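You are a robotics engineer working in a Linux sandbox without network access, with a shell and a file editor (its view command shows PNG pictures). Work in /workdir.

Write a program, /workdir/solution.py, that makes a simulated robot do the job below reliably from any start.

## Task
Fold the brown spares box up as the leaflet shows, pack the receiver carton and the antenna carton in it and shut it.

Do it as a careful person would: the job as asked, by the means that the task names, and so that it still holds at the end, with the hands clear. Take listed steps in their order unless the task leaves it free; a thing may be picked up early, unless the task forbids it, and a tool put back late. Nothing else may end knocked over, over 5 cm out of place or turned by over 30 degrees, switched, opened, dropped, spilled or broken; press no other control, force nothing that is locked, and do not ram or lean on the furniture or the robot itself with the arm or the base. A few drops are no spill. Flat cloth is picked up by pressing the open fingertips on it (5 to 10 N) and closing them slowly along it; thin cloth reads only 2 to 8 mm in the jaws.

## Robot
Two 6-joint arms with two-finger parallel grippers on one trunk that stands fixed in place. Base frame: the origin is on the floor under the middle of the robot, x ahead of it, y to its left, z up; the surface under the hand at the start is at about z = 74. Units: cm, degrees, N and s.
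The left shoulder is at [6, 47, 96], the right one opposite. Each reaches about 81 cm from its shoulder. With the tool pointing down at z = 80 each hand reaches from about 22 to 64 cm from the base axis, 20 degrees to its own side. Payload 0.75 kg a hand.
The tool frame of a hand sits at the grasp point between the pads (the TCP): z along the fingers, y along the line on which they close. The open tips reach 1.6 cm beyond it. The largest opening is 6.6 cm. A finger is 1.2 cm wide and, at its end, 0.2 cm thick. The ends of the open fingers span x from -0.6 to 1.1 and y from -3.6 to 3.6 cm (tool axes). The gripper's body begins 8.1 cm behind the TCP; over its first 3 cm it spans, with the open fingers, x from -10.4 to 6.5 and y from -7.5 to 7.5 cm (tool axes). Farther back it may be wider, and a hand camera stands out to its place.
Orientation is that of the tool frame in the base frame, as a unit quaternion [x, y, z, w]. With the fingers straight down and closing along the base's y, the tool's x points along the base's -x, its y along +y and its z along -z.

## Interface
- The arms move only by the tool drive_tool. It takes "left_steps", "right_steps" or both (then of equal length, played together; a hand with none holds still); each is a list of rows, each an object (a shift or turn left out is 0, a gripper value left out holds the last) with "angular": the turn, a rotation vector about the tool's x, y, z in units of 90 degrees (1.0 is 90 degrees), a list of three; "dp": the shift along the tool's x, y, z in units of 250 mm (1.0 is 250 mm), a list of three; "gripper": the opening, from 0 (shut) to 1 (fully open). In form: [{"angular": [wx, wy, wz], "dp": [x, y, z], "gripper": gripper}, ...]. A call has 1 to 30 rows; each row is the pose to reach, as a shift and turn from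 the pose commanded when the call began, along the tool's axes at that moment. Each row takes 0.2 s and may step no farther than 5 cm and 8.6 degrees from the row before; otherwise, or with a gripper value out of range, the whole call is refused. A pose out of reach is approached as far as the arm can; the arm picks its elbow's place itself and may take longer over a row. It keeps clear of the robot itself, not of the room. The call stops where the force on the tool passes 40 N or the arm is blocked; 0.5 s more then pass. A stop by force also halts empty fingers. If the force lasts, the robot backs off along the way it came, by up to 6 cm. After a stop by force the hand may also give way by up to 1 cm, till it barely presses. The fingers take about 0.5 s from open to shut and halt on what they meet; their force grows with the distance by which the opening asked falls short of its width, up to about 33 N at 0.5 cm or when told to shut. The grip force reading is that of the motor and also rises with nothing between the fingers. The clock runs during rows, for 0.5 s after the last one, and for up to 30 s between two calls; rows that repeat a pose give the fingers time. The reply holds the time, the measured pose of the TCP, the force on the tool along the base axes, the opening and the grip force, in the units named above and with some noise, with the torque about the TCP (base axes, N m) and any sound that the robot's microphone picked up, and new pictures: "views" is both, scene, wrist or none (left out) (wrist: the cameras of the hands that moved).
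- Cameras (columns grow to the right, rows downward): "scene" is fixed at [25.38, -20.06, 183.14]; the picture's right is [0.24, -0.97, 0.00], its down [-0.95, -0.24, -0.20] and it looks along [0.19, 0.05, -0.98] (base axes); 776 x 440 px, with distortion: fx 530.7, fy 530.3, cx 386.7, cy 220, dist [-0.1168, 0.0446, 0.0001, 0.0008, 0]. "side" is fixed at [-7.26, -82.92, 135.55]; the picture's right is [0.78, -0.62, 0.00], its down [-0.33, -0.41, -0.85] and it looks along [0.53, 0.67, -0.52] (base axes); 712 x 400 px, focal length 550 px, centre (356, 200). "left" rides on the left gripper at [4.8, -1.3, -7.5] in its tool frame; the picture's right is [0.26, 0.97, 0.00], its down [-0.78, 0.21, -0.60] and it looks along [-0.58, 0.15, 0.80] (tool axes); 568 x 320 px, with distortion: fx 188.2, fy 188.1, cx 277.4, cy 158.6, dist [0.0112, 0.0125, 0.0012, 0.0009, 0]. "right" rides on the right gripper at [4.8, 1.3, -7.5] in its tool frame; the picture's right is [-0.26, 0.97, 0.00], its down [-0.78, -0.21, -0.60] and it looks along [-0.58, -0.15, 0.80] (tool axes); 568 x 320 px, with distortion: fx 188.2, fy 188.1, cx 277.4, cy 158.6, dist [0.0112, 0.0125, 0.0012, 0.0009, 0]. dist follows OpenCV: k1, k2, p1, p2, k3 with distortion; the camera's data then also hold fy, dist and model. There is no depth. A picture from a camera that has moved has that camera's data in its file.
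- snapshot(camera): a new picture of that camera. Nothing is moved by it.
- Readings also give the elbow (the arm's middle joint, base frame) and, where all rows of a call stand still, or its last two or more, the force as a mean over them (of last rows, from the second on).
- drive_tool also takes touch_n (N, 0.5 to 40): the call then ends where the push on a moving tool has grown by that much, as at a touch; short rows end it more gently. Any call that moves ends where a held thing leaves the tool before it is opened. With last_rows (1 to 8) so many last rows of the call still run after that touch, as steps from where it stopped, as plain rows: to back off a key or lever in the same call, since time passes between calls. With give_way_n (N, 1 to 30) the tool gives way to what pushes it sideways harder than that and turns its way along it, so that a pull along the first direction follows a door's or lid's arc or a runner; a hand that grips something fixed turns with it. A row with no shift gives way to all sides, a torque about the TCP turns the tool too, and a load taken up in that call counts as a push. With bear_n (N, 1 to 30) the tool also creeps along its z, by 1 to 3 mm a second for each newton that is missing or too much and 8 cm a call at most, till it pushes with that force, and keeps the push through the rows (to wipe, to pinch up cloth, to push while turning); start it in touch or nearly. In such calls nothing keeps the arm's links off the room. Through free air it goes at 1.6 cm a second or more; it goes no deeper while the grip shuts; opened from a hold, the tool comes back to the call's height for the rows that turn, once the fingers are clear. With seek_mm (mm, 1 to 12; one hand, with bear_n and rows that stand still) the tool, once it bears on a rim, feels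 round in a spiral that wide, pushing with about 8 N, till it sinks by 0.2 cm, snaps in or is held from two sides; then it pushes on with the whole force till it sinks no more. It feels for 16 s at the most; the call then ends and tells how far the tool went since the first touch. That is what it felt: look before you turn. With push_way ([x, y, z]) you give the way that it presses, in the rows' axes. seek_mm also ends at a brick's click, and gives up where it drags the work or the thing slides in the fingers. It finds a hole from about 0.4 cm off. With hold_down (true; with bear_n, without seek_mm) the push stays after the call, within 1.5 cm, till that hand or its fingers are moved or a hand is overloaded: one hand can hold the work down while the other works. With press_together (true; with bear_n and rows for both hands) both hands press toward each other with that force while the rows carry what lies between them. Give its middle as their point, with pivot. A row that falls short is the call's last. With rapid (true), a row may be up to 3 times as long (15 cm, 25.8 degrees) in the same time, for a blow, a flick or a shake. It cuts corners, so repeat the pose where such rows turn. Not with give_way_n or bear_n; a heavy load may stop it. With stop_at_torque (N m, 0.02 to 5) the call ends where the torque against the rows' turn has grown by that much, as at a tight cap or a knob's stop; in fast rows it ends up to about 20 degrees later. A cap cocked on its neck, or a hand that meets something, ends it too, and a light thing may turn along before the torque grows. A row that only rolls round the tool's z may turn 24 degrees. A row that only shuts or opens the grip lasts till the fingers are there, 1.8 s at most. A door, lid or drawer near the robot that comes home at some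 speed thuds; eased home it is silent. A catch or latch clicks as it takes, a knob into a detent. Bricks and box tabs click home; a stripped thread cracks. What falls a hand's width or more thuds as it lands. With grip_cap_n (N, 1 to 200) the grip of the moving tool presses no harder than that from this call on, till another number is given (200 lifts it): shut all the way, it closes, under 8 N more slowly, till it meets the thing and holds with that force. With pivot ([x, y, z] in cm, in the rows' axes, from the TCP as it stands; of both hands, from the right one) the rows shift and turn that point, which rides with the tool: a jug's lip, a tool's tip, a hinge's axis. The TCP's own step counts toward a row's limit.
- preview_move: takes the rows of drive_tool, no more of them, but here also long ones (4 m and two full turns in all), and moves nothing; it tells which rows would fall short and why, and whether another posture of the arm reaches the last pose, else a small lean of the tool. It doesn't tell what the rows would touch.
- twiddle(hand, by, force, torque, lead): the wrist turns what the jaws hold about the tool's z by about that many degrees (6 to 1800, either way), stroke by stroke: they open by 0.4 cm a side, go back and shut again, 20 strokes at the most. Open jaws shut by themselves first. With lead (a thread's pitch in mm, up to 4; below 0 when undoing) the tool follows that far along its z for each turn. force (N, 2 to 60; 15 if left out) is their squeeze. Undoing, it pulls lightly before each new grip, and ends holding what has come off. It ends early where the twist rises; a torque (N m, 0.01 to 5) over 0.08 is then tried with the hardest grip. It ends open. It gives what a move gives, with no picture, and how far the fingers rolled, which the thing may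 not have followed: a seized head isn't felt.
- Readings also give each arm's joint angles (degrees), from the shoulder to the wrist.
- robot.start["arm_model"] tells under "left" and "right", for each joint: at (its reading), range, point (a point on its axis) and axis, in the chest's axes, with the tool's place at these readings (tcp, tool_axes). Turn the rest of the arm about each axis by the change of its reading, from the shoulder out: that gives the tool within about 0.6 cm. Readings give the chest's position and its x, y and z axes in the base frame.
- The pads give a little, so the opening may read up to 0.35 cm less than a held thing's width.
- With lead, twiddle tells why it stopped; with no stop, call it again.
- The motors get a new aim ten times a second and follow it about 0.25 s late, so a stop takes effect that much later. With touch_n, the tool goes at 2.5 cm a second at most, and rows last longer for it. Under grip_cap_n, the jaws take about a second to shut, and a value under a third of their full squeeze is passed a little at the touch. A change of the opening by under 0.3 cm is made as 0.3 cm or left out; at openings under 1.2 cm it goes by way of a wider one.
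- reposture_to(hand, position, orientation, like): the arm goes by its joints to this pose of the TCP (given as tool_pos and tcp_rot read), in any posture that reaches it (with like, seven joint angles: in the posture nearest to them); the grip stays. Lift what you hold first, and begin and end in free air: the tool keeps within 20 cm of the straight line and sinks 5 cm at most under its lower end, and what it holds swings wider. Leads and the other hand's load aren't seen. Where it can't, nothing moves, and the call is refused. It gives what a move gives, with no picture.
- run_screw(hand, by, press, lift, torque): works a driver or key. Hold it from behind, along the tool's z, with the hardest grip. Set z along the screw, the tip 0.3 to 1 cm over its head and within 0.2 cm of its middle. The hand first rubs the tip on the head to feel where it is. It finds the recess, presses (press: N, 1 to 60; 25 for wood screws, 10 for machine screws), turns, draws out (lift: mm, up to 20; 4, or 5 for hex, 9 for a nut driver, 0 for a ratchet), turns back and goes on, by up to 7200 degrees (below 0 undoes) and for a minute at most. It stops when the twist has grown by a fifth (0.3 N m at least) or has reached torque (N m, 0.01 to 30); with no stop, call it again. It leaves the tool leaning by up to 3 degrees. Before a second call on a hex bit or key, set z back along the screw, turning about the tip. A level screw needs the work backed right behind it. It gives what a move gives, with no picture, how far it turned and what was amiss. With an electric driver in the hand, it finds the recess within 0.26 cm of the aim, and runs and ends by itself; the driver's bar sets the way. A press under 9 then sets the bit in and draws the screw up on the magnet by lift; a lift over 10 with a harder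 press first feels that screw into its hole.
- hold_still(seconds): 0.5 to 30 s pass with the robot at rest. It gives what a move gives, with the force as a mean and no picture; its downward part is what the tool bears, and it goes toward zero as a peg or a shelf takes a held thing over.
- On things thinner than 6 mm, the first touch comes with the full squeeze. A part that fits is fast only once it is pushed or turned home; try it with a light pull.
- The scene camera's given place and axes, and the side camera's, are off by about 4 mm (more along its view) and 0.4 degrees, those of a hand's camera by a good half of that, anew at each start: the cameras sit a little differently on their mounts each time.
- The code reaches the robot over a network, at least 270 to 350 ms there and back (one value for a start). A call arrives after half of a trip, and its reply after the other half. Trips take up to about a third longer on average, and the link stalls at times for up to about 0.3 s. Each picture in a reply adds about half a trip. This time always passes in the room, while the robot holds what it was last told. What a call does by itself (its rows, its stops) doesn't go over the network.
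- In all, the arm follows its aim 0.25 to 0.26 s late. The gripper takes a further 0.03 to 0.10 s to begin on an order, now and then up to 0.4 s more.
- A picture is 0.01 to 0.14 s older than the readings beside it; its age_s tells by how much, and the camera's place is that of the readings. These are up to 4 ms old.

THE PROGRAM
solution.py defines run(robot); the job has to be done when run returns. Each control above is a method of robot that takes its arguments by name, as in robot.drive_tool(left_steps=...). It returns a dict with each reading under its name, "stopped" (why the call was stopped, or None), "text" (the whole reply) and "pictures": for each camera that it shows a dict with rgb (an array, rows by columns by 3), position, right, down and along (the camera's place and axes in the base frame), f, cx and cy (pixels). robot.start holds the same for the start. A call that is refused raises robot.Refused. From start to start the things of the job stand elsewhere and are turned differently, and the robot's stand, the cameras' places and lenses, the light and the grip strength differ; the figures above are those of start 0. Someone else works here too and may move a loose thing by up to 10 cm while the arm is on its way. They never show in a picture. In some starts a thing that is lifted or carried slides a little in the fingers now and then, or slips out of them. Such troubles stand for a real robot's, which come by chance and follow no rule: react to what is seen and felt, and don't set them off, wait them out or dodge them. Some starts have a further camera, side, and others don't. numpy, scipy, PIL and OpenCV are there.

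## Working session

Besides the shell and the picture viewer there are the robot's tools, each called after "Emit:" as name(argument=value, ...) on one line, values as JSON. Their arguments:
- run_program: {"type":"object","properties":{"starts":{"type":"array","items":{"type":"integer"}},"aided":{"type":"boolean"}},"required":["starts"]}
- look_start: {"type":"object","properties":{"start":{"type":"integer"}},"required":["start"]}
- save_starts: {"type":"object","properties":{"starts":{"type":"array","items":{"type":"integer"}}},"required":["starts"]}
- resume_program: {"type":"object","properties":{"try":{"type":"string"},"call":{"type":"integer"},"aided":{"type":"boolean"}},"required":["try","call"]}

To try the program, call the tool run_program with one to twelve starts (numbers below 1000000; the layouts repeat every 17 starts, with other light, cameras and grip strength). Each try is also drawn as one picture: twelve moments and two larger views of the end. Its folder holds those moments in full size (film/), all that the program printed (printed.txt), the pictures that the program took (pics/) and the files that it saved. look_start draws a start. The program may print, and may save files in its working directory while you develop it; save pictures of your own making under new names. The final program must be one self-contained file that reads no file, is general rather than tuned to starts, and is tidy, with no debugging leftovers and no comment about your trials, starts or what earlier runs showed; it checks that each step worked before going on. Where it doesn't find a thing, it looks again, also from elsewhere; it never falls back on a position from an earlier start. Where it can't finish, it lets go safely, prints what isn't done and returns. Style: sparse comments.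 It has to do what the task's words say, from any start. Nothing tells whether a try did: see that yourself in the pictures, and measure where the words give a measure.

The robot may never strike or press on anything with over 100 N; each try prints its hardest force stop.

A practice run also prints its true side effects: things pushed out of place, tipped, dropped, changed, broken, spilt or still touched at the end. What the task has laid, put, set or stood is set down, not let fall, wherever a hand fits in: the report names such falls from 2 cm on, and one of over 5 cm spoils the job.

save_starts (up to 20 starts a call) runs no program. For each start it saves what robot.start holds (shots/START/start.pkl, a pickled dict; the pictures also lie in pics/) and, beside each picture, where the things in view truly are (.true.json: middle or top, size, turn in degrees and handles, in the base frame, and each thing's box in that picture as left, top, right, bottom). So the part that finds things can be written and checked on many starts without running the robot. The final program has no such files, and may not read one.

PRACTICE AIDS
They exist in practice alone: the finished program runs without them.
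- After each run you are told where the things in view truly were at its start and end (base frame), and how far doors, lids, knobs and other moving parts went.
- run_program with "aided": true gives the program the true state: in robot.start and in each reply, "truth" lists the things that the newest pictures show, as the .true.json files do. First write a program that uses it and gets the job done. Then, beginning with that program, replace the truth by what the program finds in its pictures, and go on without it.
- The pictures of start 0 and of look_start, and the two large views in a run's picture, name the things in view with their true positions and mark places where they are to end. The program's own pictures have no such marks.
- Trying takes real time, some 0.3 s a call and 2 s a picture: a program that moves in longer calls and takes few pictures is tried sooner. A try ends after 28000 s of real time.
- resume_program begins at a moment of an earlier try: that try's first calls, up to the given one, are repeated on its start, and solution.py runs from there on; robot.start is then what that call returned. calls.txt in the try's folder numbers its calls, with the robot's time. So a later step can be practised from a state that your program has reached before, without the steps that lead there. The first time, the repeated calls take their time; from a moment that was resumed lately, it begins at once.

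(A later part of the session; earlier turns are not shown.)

```bash
cd /workdir; ls; wc -l dev/*.py job.py solution.py
```

```text
a.png
b.png
dev
m0.png
m1.png
m2.png
mk.sh
pics
rs.sh
runs
shots
solution.py
start0
tab.py
    27 dev/aid.py
    19 dev/base.py
    98 dev/bot.py
    79 dev/bot_old.py
    20 dev/brief.py
    38 dev/cal.py
    28 dev/cal2.py
    33 dev/cart.py
    18 dev/clear.py
    10 dev/data.py
    25 dev/e1.py
    31 dev/e2.py
    21 dev/e3.py
    54 dev/e4.py
    31 dev/e5.py
    14 dev/e6.py
    17 dev/e7.py
     8 dev/e8.py
    17 dev/e9.py
    58 dev/eyes.py
     9 dev/fl.py
    14 dev/fo.py
    50 dev/hand.py
   456 dev/job.py
   435 dev/job_058.py
   331 dev/job_old.py
    33 dev/kin.py
   503 dev/lib.py
    13 dev/maps.py
    17 dev/mont.py
    32 dev/ov.py
    10 dev/rect.py
    48 dev/rep.py
    49 dev/shade.py
   188 dev/st.py
     2 dev/state.py
    10 dev/sub.py
    36 dev/t.py
    14 dev/t1.py
    12 dev/t2.py
     9 dev/t3.py
    15 dev/t4.py
     8 dev/tips.py
     6 dev/txt.py
    21 dev/util.py
   136 dev/vis.py
     1 dev/x1.py
   959 solution.py
  4063 totalwc: job.py: No such file or directory
```

```bash
cd /workdir; cat job.py
```

```text
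cat: job.py: No such file or directory
```

```bash
cd /workdir; cat mk.sh rs.sh; cat dev/base.py dev/kin.py dev/bot.py
```

```text
#!/bin/sh
cd /workdir/dev; cat base.py kin.py bot.py vis.py eyes.py shade.py cart.py hand.py aid.py > lib.py; cat lib.py "$@" > ../solution.py
#!/bin/sh
# rs.sh RUN CALL [LAST] [extra.py] : solution resuming at the step stashed at that call
cd /workdir; python3 - "$1" "$2" <<'PY'
import sys,glob,pickle
L=pickle.load(open(sorted(glob.glob('/workdir/runs/%s*/log.pkl'%sys.argv[1]))[0],'rb')); i=int(sys.argv[2]); last={}
for e in L[:i+1]: last.update({k:v for k,v in e[2].items() if k.startswith(('left_','right_'))})
open('/workdir/dev/state.py','w').write(f"STATE = {i}, {L[i][2]['state']!r}, {last!r}\n")
PY
echo "LAST = ${3:-None}" >> dev/state.py; ./mk.sh state.py job.py $4; python3 -c "import solution"
import numpy as np, pickle, glob, re
from contextlib import suppress
from scipy.spatial.transform import Rotation as Rot, Slerp
np.set_printoptions(precision=2, suppress=True, linewidth=170)
SH = {'left': np.array([6., 47, 96]), 'right': np.array([6., -47, 96])}
def unit(v):
    v = np.asarray(v, float); return v / np.linalg.norm(v)
def rz(a): return Rot.from_euler('z', a, degrees=True).as_matrix()
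def rot(ax, a): return Rot.from_rotvec(unit(ax) * np.radians(a)).as_matrix()
def frame(z, y):
    z = unit(z); y = unit(np.asarray(y, float) - np.dot(y, z) * z)
    return np.column_stack([np.cross(y, z), y, z])
DOWN = frame([0, 0, -1], [0, 1, 0])
def turn(v): return Rot.from_rotvec(np.radians(v)).as_matrix()
def rvec(R): return np.degrees(Rot.from_matrix(R).as_rotvec())
X, Y, Z = np.eye(3)
def sd(a): return np.sin(np.radians(a))
def cd(a): return np.cos(np.radians(a))
def td(a): return np.tan(np.radians(a))
LIM = np.array([[-175, 175], [-104, 70], [2, 178], [-175, 175], [-105, 126], [-175, 175.]])
L1, L2, L3, BEND = 30.594, 30.0, 20.0, 11.31
def rx(a): return rot([1, 0, 0], a)
def ry(a): return rot([0, 1, 0], a)
SGN = {'left': -1, 'right': 1}
FLANGE = np.array([[0, 0, 1.], [0, 1, 0], [-1, 0, 0]])
def fk(h, q, links=False):
    s = SGN[h]; W = rz(s * q[0])
    elbow = SH[h] + W @ ry(q[1] + BEND) @ [0, 0, L1]
    F = W @ ry(q[1] + q[2] - 90); wrist = elbow + F[:, 0] * L2
    R = F @ rx(s * q[3]) @ ry(q[4]) @ rx(s * q[5]) @ FLANGE
    return (elbow, wrist) if links else (wrist + R[:, 2] * L3, R)
def ik(h, p, R):
    s = SGN[h]; d = p - R[:, 2] * L3 - SH[h]; n = np.linalg.norm(d)
    az = np.degrees(np.arctan2(d[1], d[0])); n = min(n, L1 + L2 - 1e-6)
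    a = np.degrees(np.arccos((L1 ** 2 + n * n - L2 ** 2) / (2 * L1 * n)))
    b = np.degrees(np.arccos((n * n - L1 ** 2 - L2 ** 2) / (2 * L1 * L2)))
    q1 = np.degrees(np.arctan2(np.hypot(d[0], d[1]), d[2])) - a - BEND; q2 = b + BEND
    M = (rz(az) @ ry(q1 + q2 - 90)).T @ R @ FLANGE.T
    q4 = np.degrees(np.arccos(np.clip(M[0, 0], -1, 1)))
    q3 = np.degrees(np.arctan2(M[1, 0], -M[2, 0])); q5 = np.degrees(np.arctan2(M[0, 1], M[0, 2]))
    return np.array([s * az, q1, q2, s * q3, q4, s * q5])
def true_pose(h, q, error):
    """The tool's pose at these readings; error holds six joint offsets and the shift of the arm's foot."""
    p, R = fk(h, q + error[:6])
    return p + error[6:], R
def jac(h, q):
    p, R = fk(h, q); J = np.zeros((6, 6))
    for j in range(6):
        d = np.zeros(6); d[j] = 0.01
        p2, R2 = fk(h, q + d)
        J[:3, j] = (p2 - p) / 100 / np.radians(0.01); J[3:, j] = rvec(R2 @ R.T) / 0.01
    return J
PLAY = np.array([.2, .52, .46, .25, .12, .2])
STIFF = np.array([73, 250, 220, 75, 95, 16.])
DECK_X, DECK_Z = 18, 83.3
BODY = np.array([(x, u * y, z) for x, y, z in ((6.3, 2.5, -7), (3, 7.5, -8), (-3.5, 7.5, -8), (-11.8, 2.2, -9)) for u in (1, -1)])
class Stopped(Exception): pass
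def toward(p0, R0, p, R):
    """As much of the way to the second pose as one row may go."""
    swing = rvec(R0.T @ R); part = 1 / max(1, np.linalg.norm(p - p0) / 4.95, np.linalg.norm(swing) / 8.5)
    return p0 + part * (p - p0), R0 @ turn(part * swing)
class Bot:
    """Moves the arms in true coordinates: joint errors, play and give are allowed for."""
    def __init__(s, robot):
        s.robot = robot; s.last = dict(robot.start); s.log = []; s.sounds = []
        s.dq = {h: np.zeros(9) for h in SH}
        s.side = {h: np.zeros(6) for h in SH}
        s.cmd, s.aim = {}, {}
        for h in SH: s.settle(h)
        s.keep('start', {}, robot.start)
    def keep(s, name, args, r):
        d = {k: v for k, v in r.items() if k != 'pictures'}
        d['cams'] = {c: {k: v for k, v in p.items() if k != 'rgb'} for c, p in (r.get('pictures') or {}).items()}
        s.log.append((name, args, d, dict(s.cmd), dict(s.aim), dict(s.dq)))
    def save(s): pickle.dump(s.log, open('log.pkl', 'wb'))
    def read(s, h):
        return np.array(s.last[h + '_tool_pos'], float), Rot.from_quat(s.last[h + '_tcp_rot']).as_matrix()
    def pose(s, h): return true_pose(h, ik(h, *s.read(h)), s.dq[h])
    def joints(s, h, p, R): return ik(h, p - s.dq[h][6:], R) - s.dq[h][:6]
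    def reaches(s, h, p, R, spare=1.0):
        q = s.joints(h, p, R); p, R = fk(h, q); body = p + BODY @ R.T
        clear = np.all((body[:, 0] > DECK_X + 0.8) | (body[:, 2] > DECK_Z + 0.8))
        return clear and np.linalg.norm(p - L3 * R[:, 2] - SH[h]) < 58.5 - spare and np.all((q > LIM[:, 0] + 4) & (q < LIM[:, 1] - 4))
    def settle(s, h): s.cmd[h] = s.read(h); s.aim[h] = s.pose(h) + (np.zeros(3),)
    def correct(s, h, dq):
        s.aim[h] = true_pose(h, s.joints(h, *s.aim[h][:2]), dq) + s.aim[h][2:]; s.dq[h] = dq
    def call(s, name, **kw):
        try: r = getattr(s.robot, name)(**kw)
        except s.robot.Refused as why:
            for h in SH: s.settle(h)
            raise Stopped(why)
        s.last.update(r)
        s.sounds.append(r.get('heard') or '')
        s.keep(name, kw, r)
        return r
    def heard(s, word): return any(word in str(sound) for sound in s.sounds)
    def dense(s, h, way, v, w, df):
        p0, R0, F0 = s.aim[h]; out = []
        for p, R, *more in way:
            o = more[0] if more else {}
            p = np.asarray(p, float); rv = rvec(R0.T @ R); F = np.asarray(o.get('F', (0, 0, 0)), float)
            n = o.get('n') or max(1, int(np.ceil(max(np.linalg.norm(p - p0) / o.get('v', v), np.linalg.norm(rv) / w, np.linalg.norm(F - F0) / df))))
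            for i in range(1, n + 1):
                out.append((p0 + (p - p0) * i / n, R0 @ Rot.from_rotvec(np.radians(rv) * i / n).as_matrix(), F0 + (F - F0) * i / n, o.get('g')))
            p0, R0, F0 = p, R, F
        return out
    def order(s, h, p, R, F):
        p0, R0, F0 = s.aim[h]; q0 = s.joints(h, p0, R0); q = s.joints(h, p, R); J = jac(h, q)[:3]
        dq = q - q0; dt = J.T @ (F - F0)
        s.side[h] = np.clip(s.side[h] + dq / 0.15 + np.degrees(dt / STIFF) / 0.3 * (np.abs(dq) < 0.1), -1, 1)
        s.aim[h] = (p, R, F)
        return fk(h, q + PLAY * s.side[h] + np.degrees(J.T @ F / STIFF))
    def send(s, ways, **options):
        """Plays these rows in one call; gives the reply, and per hand the state after each row."""
        states = {h: [] for h in ways}
        for h, way in ways.items():
            p0, R0 = s.cmd[h]; rows = options[h + '_steps'] = []
            for p, R, F, grip in way:
                p, R = s.cmd[h] = toward(*s.cmd[h], *s.order(h, p, R, F))
                rows.append({'dp': (R0.T @ (p - p0) / 25).tolist(), 'angular': (rvec(R0.T @ R) / 90).tolist()})
                if grip is not None: rows[-1]['gripper'] = float(grip)
                states[h].append((s.cmd[h], s.aim[h], s.side[h]))
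        return s.call('drive_tool', **options), states
    def resync(s, h, part):
        """Takes this part of the gap between aim and reading to be an error in the pose that is thought commanded."""
        s.cmd[h] = fk(h, ik(h, *s.cmd[h]) + part * (ik(h, *s.read(h)) - s.joints(h, *s.aim[h][:2])))
    def go(s, v=3.0, w=6.0, df=4.0, hold=0, left=None, right=None, free=False, carry=False, **options):
        ways = {h: s.dense(h, way, v, w, df) for h, way in (('left', left), ('right', right)) if way}
        total = max(map(len, ways.values())) + hold; done = 0
        for way in ways.values(): way += [way[-1]] * (total - len(way))
        while done < total:
            r, states = s.send({h: way[done:done + 24] for h, way in ways.items()}, **options)
            odd = [l for l in r['text'].split('\n') if re.search('reach|sound|heard|click|thud', l)] #D
            if odd: dbg(f'  [{len(s.log) - 1}] NOTE', [l[:150] for l in odd]) #D
            short = re.findall(r'(left|right) hand out of reach.*?row (\d+)', r['text']); played = 24
            if r['stopped']:
                for h in ways: s.settle(h)
                if carry or 'left the tool' not in r['stopped']: raise Stopped(r['stopped'])
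                played = int(re.search(r'row (\d+)', r['stopped'] + ' row 24')[1])
                dbg('  left the tool') #D
            elif short:
                played = int(short[0][1])
                for h in ways: s.cmd[h], s.aim[h], s.side[h] = states[h][played - 1]
                for h, _ in short:
                    s.resync(h, 1)
                    if np.linalg.norm(s.pose(h)[0] - s.aim[h][0]) > 5:
                        s.settle(h); raise Stopped(f'the way of the {h} arm is barred')
            done += played
        for h in ways:
            if free and not short: s.resync(h, 0.8)
```

```bash
cd /workdir; cat dev/vis.py dev/eyes.py
```

```text
import cv2
from scipy.ndimage import map_coordinates
TABLE, CARD = 74.0, 0.3
def mirror(poly, u, v=1): return [(u * x, v * y) for x, y in poly]
def band(w0, y0, w1, y1): return [(w0, y0), (w1, y1), (-w1, y1), (-w0, y0)]
# Flat blank: name -> (parent, outline); an outline's last and first corner span its crease.
PANELS = {'base': (None, band(8.15, -8.7, 8.15, 8.65)),
          'front': ('base', band(8.15, -8.7, 8.15, -14.38)), 'top': ('front', band(7.75, -14.38, 7.75, -15.1)),
          'inner': ('top', band(7.75, -15.1, 7.5, -20.6)), 'back': ('base', band(8.15, 8.65, 8.15, 14.36)),
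          'lid': ('back', band(7.7, 14.36, 7.7, 30.7)), 'flap': ('lid', band(7.2, 30.7, 6.1, 35.6))}
for u in (1, -1):
    PANELS['side', u] = 'base', mirror([(8.15, -8.35), (13.85, -8.35), (13.85, 8.35), (8.15, 8.35)], u)
    PANELS['wing', u] = 'lid', mirror([(7.7, 15.1), (9.7, 16.2), (11.4, 18.3), (12.6, 20.4), (12.6, 28.1), (7.7, 29.9)], u)
    for v in (1, -1):
        PANELS['ear', u, v] = ('side', u), mirror([(8.45, 8.35), (8.45, 14.3), (12.7, 14.3), (13.65, 12.3), (13.65, 8.35)], u, v)
def rim(poly):
    """Per edge of a convex outline: start, end and outward normal."""
    a = np.array([(*c, 0.) for c in poly]); b = np.roll(a, -1, 0)
    n = np.cross(b - a, Z); n /= np.linalg.norm(n, axis=1)[:, None]
    return a, b, n * np.sign(np.sum(n * (a - a.mean(0)), 1))[:, None]
RIMS = {k: rim(poly) for k, (_, poly) in PANELS.items()}
def covers(k, Q, margin=0):
    a, _, n = RIMS[k]
    return np.all(Q @ n.T - np.sum(a * n, 1) < margin, -1)
def rim_points(k, step=0.6):
    """Place, direction and outward normal of points round a panel."""
    out = []
    for a, b, n in zip(*RIMS[k]):
        m = int(np.linalg.norm(b - a) / step)
        P = a + (b - a) * ((np.arange(m) + 0.5) / max(m, 1))[:, None]
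        if k == 'inner' and n[1] < -0.9: P[(abs(P[:, 0]) > 2.9) & (abs(P[:, 0]) < 6), 1] -= 0.3
        out += [(p, unit(b - a), n) for p in P]
    return np.array(out).reshape(-1, 3, 3)
BORDERS = {k: rim_points(k) for k in PANELS}
class Blank:
    """The box's place on the table and the angles of its creases."""
    def __init__(s, x, y, yaw, fold=None): s.x, s.y, s.yaw, s.fold = x, y, yaw, dict(fold or {})
    @property
    def c(s): return np.array([s.x, s.y, TABLE])
    @property
    def R(s): return rz(s.yaw)
    def W(s, *p): return s.c + s.R @ np.array(p, float)
    def local(s, P): return s.R.T @ (P - s.c)
    def moved(s, P): return Blank(*s.W(*P)[:2], s.yaw, s.fold)
    def folded(s, fold): return Blank(s.x, s.y, s.yaw, {**s.fold, **fold})
    def frames(s):
        F = {'base': (s.R, s.c + CARD / 2 * Z)}
        for k, (parent, _) in PANELS.items():
            if parent:
                a, _, n = RIMS[k]; R, t = F[parent]
                H = rot(np.cross(Z, n[-1]), s.fold.get(k, 0))
                F[k] = R @ H, t + R @ (a[0] - H @ a[0])
        return F
    def depth(s, eye, P, F, skip=None):
        """For the rays from the eye through P: the nearest panel's distance, with P at 1."""
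        best = np.full(len(P), np.inf)
        for k, (R, t) in F.items():
            if k == skip: continue
            e, d = R.T @ (eye - t), (P - eye) @ R
            m = -e[2] / np.where(abs(d[:, 2]) < 1e-9, 1e-9, d[:, 2])
            best = np.where((m > 0) & (m < best) & covers(k, e + m[:, None] * d), m, best)
        return best
    def outline(s, eye):
        """Points (panel, flat place, along, outward) of the edges that are seen against the table."""
        F = s.frames(); out = []
        for k in PANELS:
            R, t = F[k]; P, T, N = BORDERS[k].transpose(1, 0, 2)
            ray = P - R.T @ (eye - t); side = np.cross(ray, T)
            side *= np.sign(np.sum(side * N, 1))[:, None] / np.linalg.norm(side, axis=1)[:, None]
            P = P + np.sign(side[:, 2:]) * Z * CARD / 2
            seen = np.all([np.isinf(s.depth(eye, (P + d * side) @ R.T + t, F, k)) for d in (0.1, 0.6)], 0)
            out += [(k, P[seen], T[seen], side[seen])]
        return out
    def place(s, edges):
        F = s.frames()
        return [np.vstack([e[i] @ F[e[0]][0].T + (F[e[0]][1] if i == 1 else 0) for e in edges]) for i in (1, 2, 3)]
class View:
    def __init__(s, pic):
        s.rgb = np.asarray(pic['rgb'])[..., :3].astype(np.float32)
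        s.p = np.array(pic['position'], float)
        s.R = Rot.from_matrix(np.column_stack([pic['right'], pic['down'], pic['along']])).as_matrix()
        s.f = np.array([pic['f'], pic.get('fy', pic['f'])]); s.c = np.array([pic['cx'], pic['cy']])
        s.dist = np.zeros(5) if pic.get('dist') is None else np.array(pic['dist'], float)
        s.lum = np.log(cv2.GaussianBlur(s.rgb[..., 0] + s.rgb[..., 1], (0, 0), 0.7) + 20)
        s.dim = np.percentile(s.lum, 75) - 0.95
    def project(s, P, p=None, R=None):
        Q = (P - (s.p if p is None else p)) @ (s.R if R is None else R)
        z = np.maximum(Q[..., 2], 0.3 * np.linalg.norm(Q, axis=-1)); x, y = Q[..., 0] / z, Q[..., 1] / z
        k1, k2, p1, p2, k3 = s.dist; r = x * x + y * y; k = 1 + r * (k1 + r * (k2 + r * k3))
        x, y = x * k + 2 * p1 * x * y + p2 * (r + 2 * x * x), y * k + p1 * (r + 2 * y * y) + 2 * p2 * x * y
        return np.stack([x, y], -1) * s.f + s.c
    def sample(s, img, uv):
        return map_coordinates(img, [uv[..., 1], uv[..., 0]], order=1, cval=np.nan)
    def normals(s, P, T, N):
        uv = s.project(P); t = s.project(P + 0.05 * T) - uv; t /= np.linalg.norm(t, axis=1)[:, None] + 1e-9
        n = t[:, ::-1] * [1, -1]
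        return uv, t, n * np.sign(np.sum(n * (s.project(P + 0.05 * N) - uv), 1))[:, None]
    def find_edges(s, P, T, N, reach):
        """Where the picture steps from card to brighter table near each point: pixel, normal, found."""
        uv, t, n = s.normals(P, T, N); d = np.arange(-reach - 3, reach + 3.1, 0.5)
        line = uv[:, None] + d[:, None] * n[:, None]
        L = np.mean([s.sample(s.lum, line + a * t[:, None]) for a in (-1.5, 0, 1.5)], 0)
        rise = np.nan_to_num(L[:, 8:-4] - L[:, 4:-8]); lo, hi = L[:, :-12], L[:, 12:]
        rise[~((hi - lo > 0.02) & (lo > s.dim))] = 0
        i = np.clip(np.argmax(np.minimum(rise, 0.25) + 0.1 * rise - 0.03 * abs(d[6:-6]) / reach, 1), 1, rise.shape[1] - 2)
        a, b, c = (rise[np.arange(len(i)), i + j] for j in (-1, 0, 1))
        shift = d[6:-6][i] + 0.25 * np.clip((a - c) / np.minimum(a - 2 * b + c, -1e-6), -2, 2)
        return uv + shift[:, None] * n, n, (b > 0.035) & (a > 0) & (c > 0)
def solve(residual, x, prior, scale, rounds=4):
    """Robust Gauss-Newton; prior holds each unknown's spread about zero."""
    for _ in range(rounds):
        r = residual(x); J = np.column_stack([(residual(x + 1e-3 * e) - r) / 1e-3 for e in np.eye(len(x))])
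        w = 1 / (1 + (r / scale) ** 2) ** 2
        x = x - np.linalg.solve(J.T @ (J * w[:, None]) + np.diag(1 / prior ** 2), J.T @ (w * r) + x / prior ** 2)
    return x, residual(x)
def aim_camera(view, box, search=8):
    """Corrects the view's pose till the known blank lies where it is seen; returns the points that fit."""
    P, T, N = box.place(box.outline(view.p)); R0 = view.R
    if search:
        blur = cv2.GaussianBlur(view.lum, (0, 0), 2); best = -1
        uv, t, n = view.normals(P, T, N)
        for a in np.arange(-search, search + 0.1, 1):
            for b in np.arange(-search, search + 0.1, 1):
                for c in (-search / 2, 0, search / 2):
                    R = R0 @ turn([a, b, c]); uv = view.project(P, R=R)
                    step = np.nan_to_num(view.sample(blur, uv + 3 * n) - view.sample(blur, uv - 3 * n))
                    score = np.sum(np.clip(step, -0.12, 0.12) * (abs(step) < 0.6))
                    if score > best: best, view.R = score, R
    for reach in (8, 6, 4, 3, 2):
        P, T, N = box.place(box.outline(view.p))
        uv, n, ok = view.find_edges(P, T, N, reach); P, uv, n = P[ok], uv[ok], n[ok]
        x, r = solve(lambda x: np.sum((view.project(P, view.p + x[:3], view.R @ turn(x[3:])) - uv) * n, 1),
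                     np.zeros(6), np.array([1, 1, 1, 3, 3, 3.]), reach / 2)
        view.p, view.R = view.p + x[:3], view.R @ turn(x[3:])
    ok = abs(r) < 1.2
    return P[ok], uv[ok], n[ok], r[ok]
STEP = 0.25
GRID = np.stack(np.meshgrid(np.arange(0, 85, STEP), np.arange(-70, 65, STEP), TABLE, indexing='ij'), -1)[:, :, 0]
def cell(P): return (np.asarray(P)[..., :2] - GRID[0, 0, :2]) / STEP
class Map:
    """A picture laid out on the table's plane, in colours relative to the wood's."""
    def __init__(s, view, height=0):
        uv = view.project(GRID + height * Z).astype(np.float32)
        rgb = cv2.remap(cv2.GaussianBlur(view.rgb, (0, 0), 0.7), uv[..., 0], uv[..., 1], cv2.INTER_LINEAR)
        s.seen = rgb.sum(-1) > 0; L = np.log(rgb + 8)
        C = np.stack([np.log(rgb[..., 0] + rgb[..., 1] + 20), L[..., 0] - L[..., 1], L[..., 1] - L[..., 2]], -1)
        pool = C[s.seen & (abs(GRID[..., 0] - 42) < 12) & (abs(GRID[..., 1]) < 50)]
        s.lum, s.red, s.yellow = (C - np.median(pool[pool[:, 0] >= np.percentile(pool[:, 0], 65)], 0)).transpose(2, 0, 1)
        s.warm = s.seen & (abs(s.red) < 0.2) & (abs(s.yellow) < 0.2) & (s.lum > -0.8)
SPREAD = {'scene': [.4] * 6, 'left': [.2] * 3 + [.25] * 3 + [1.5, .4, .4, 3, 3, 3] + [1, 1, .5]}
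SPREAD['right'] = SPREAD['left']
class Eyes:
    """The cameras, with the errors of their mounts and of the arms' joints."""
    def __init__(s, bot):
        s.bot = bot; s.error = {c: np.zeros(len(p)) for c, p in SPREAD.items()}; s.marks = []; s.places = []
    def placed(s, v, e):
        if v.cam == 'scene': return v.given[0] + e[:3], v.given[1] @ turn(e[3:])
        p, R = true_pose(v.cam, v.q, e[6:])
        return p + R @ (v.given[0] + e[:3]), R @ turn(e[3:6]) @ v.given[1]
    def take(s, cam):
        v = View(s.bot.call('snapshot', camera=cam)['pictures'][cam]); v.cam = cam; v.given = v.p, v.R
        if cam != 'scene':
            p, R = s.bot.read(cam); v.q = ik(cam, p, R); v.given = R.T @ (v.p - p), R.T @ v.R
        v.p, v.R = s.placed(v, s.error[cam])
        return v
    def calibrate(s, views, box):
        """Fits the errors to these views of the flat blank, and to earlier ones; returns the blank's place."""
        marks = []; s.places.append([box.x, box.y, box.yaw]); i = len(s.places) - 1
        for v in views:
            P, uv, n, r = aim_camera(v, box, 0 if v.cam == 'scene' else 3 if s.error[v.cam].any() else 8)
            if len(r) > 45: marks.append((v, i, (P - box.c) @ box.R, uv, n))
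        s.adjust(s.marks + marks, 6)
        box = Blank(*s.places[i]); marks = []
        for v in views:
            v.p, v.R = s.placed(v, s.error[v.cam])
            P, T, N = box.place(box.outline(v.p)); uv, n, ok = v.find_edges(P, T, N, 3)
            marks.append((v, i, (P[ok] - box.c) @ box.R, uv[ok], n[ok]))
        s.marks += marks; r = s.adjust(s.marks, 1.2)
        for h in SH: s.bot.correct(h, s.error[h][6:])
        dbg('calibrated', [len(m[2]) for m in marks], np.mean(abs(r) < 1).round(2), s.error['left'][6:], s.error['right'][6:])
        return Blank(*s.places[i])
    def adjust(s, marks, scale):
        def unpack(x): return dict(zip(SPREAD, np.split(x[:36], [6, 21]))), start + x[36:].reshape(-1, 3)
        def residual(x):
            error, places = unpack(x); out = []
            for v, i, P, uv, n in marks:
                b = Blank(*places[i])
                out.append(np.sum((v.project(P @ b.R.T + b.c, *s.placed(v, error[v.cam])) - uv) * n, 1))
            return np.concatenate(out) / 2
        start = np.array(s.places)
        x, r = solve(residual, np.concatenate([*s.error.values(), 0 * start.ravel()]),
                     np.concatenate([*SPREAD.values(), 3 + 0 * start.ravel()]), scale / 2, 6)
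        s.error, places = unpack(x); s.places = list(places)
        return 2 * r
```

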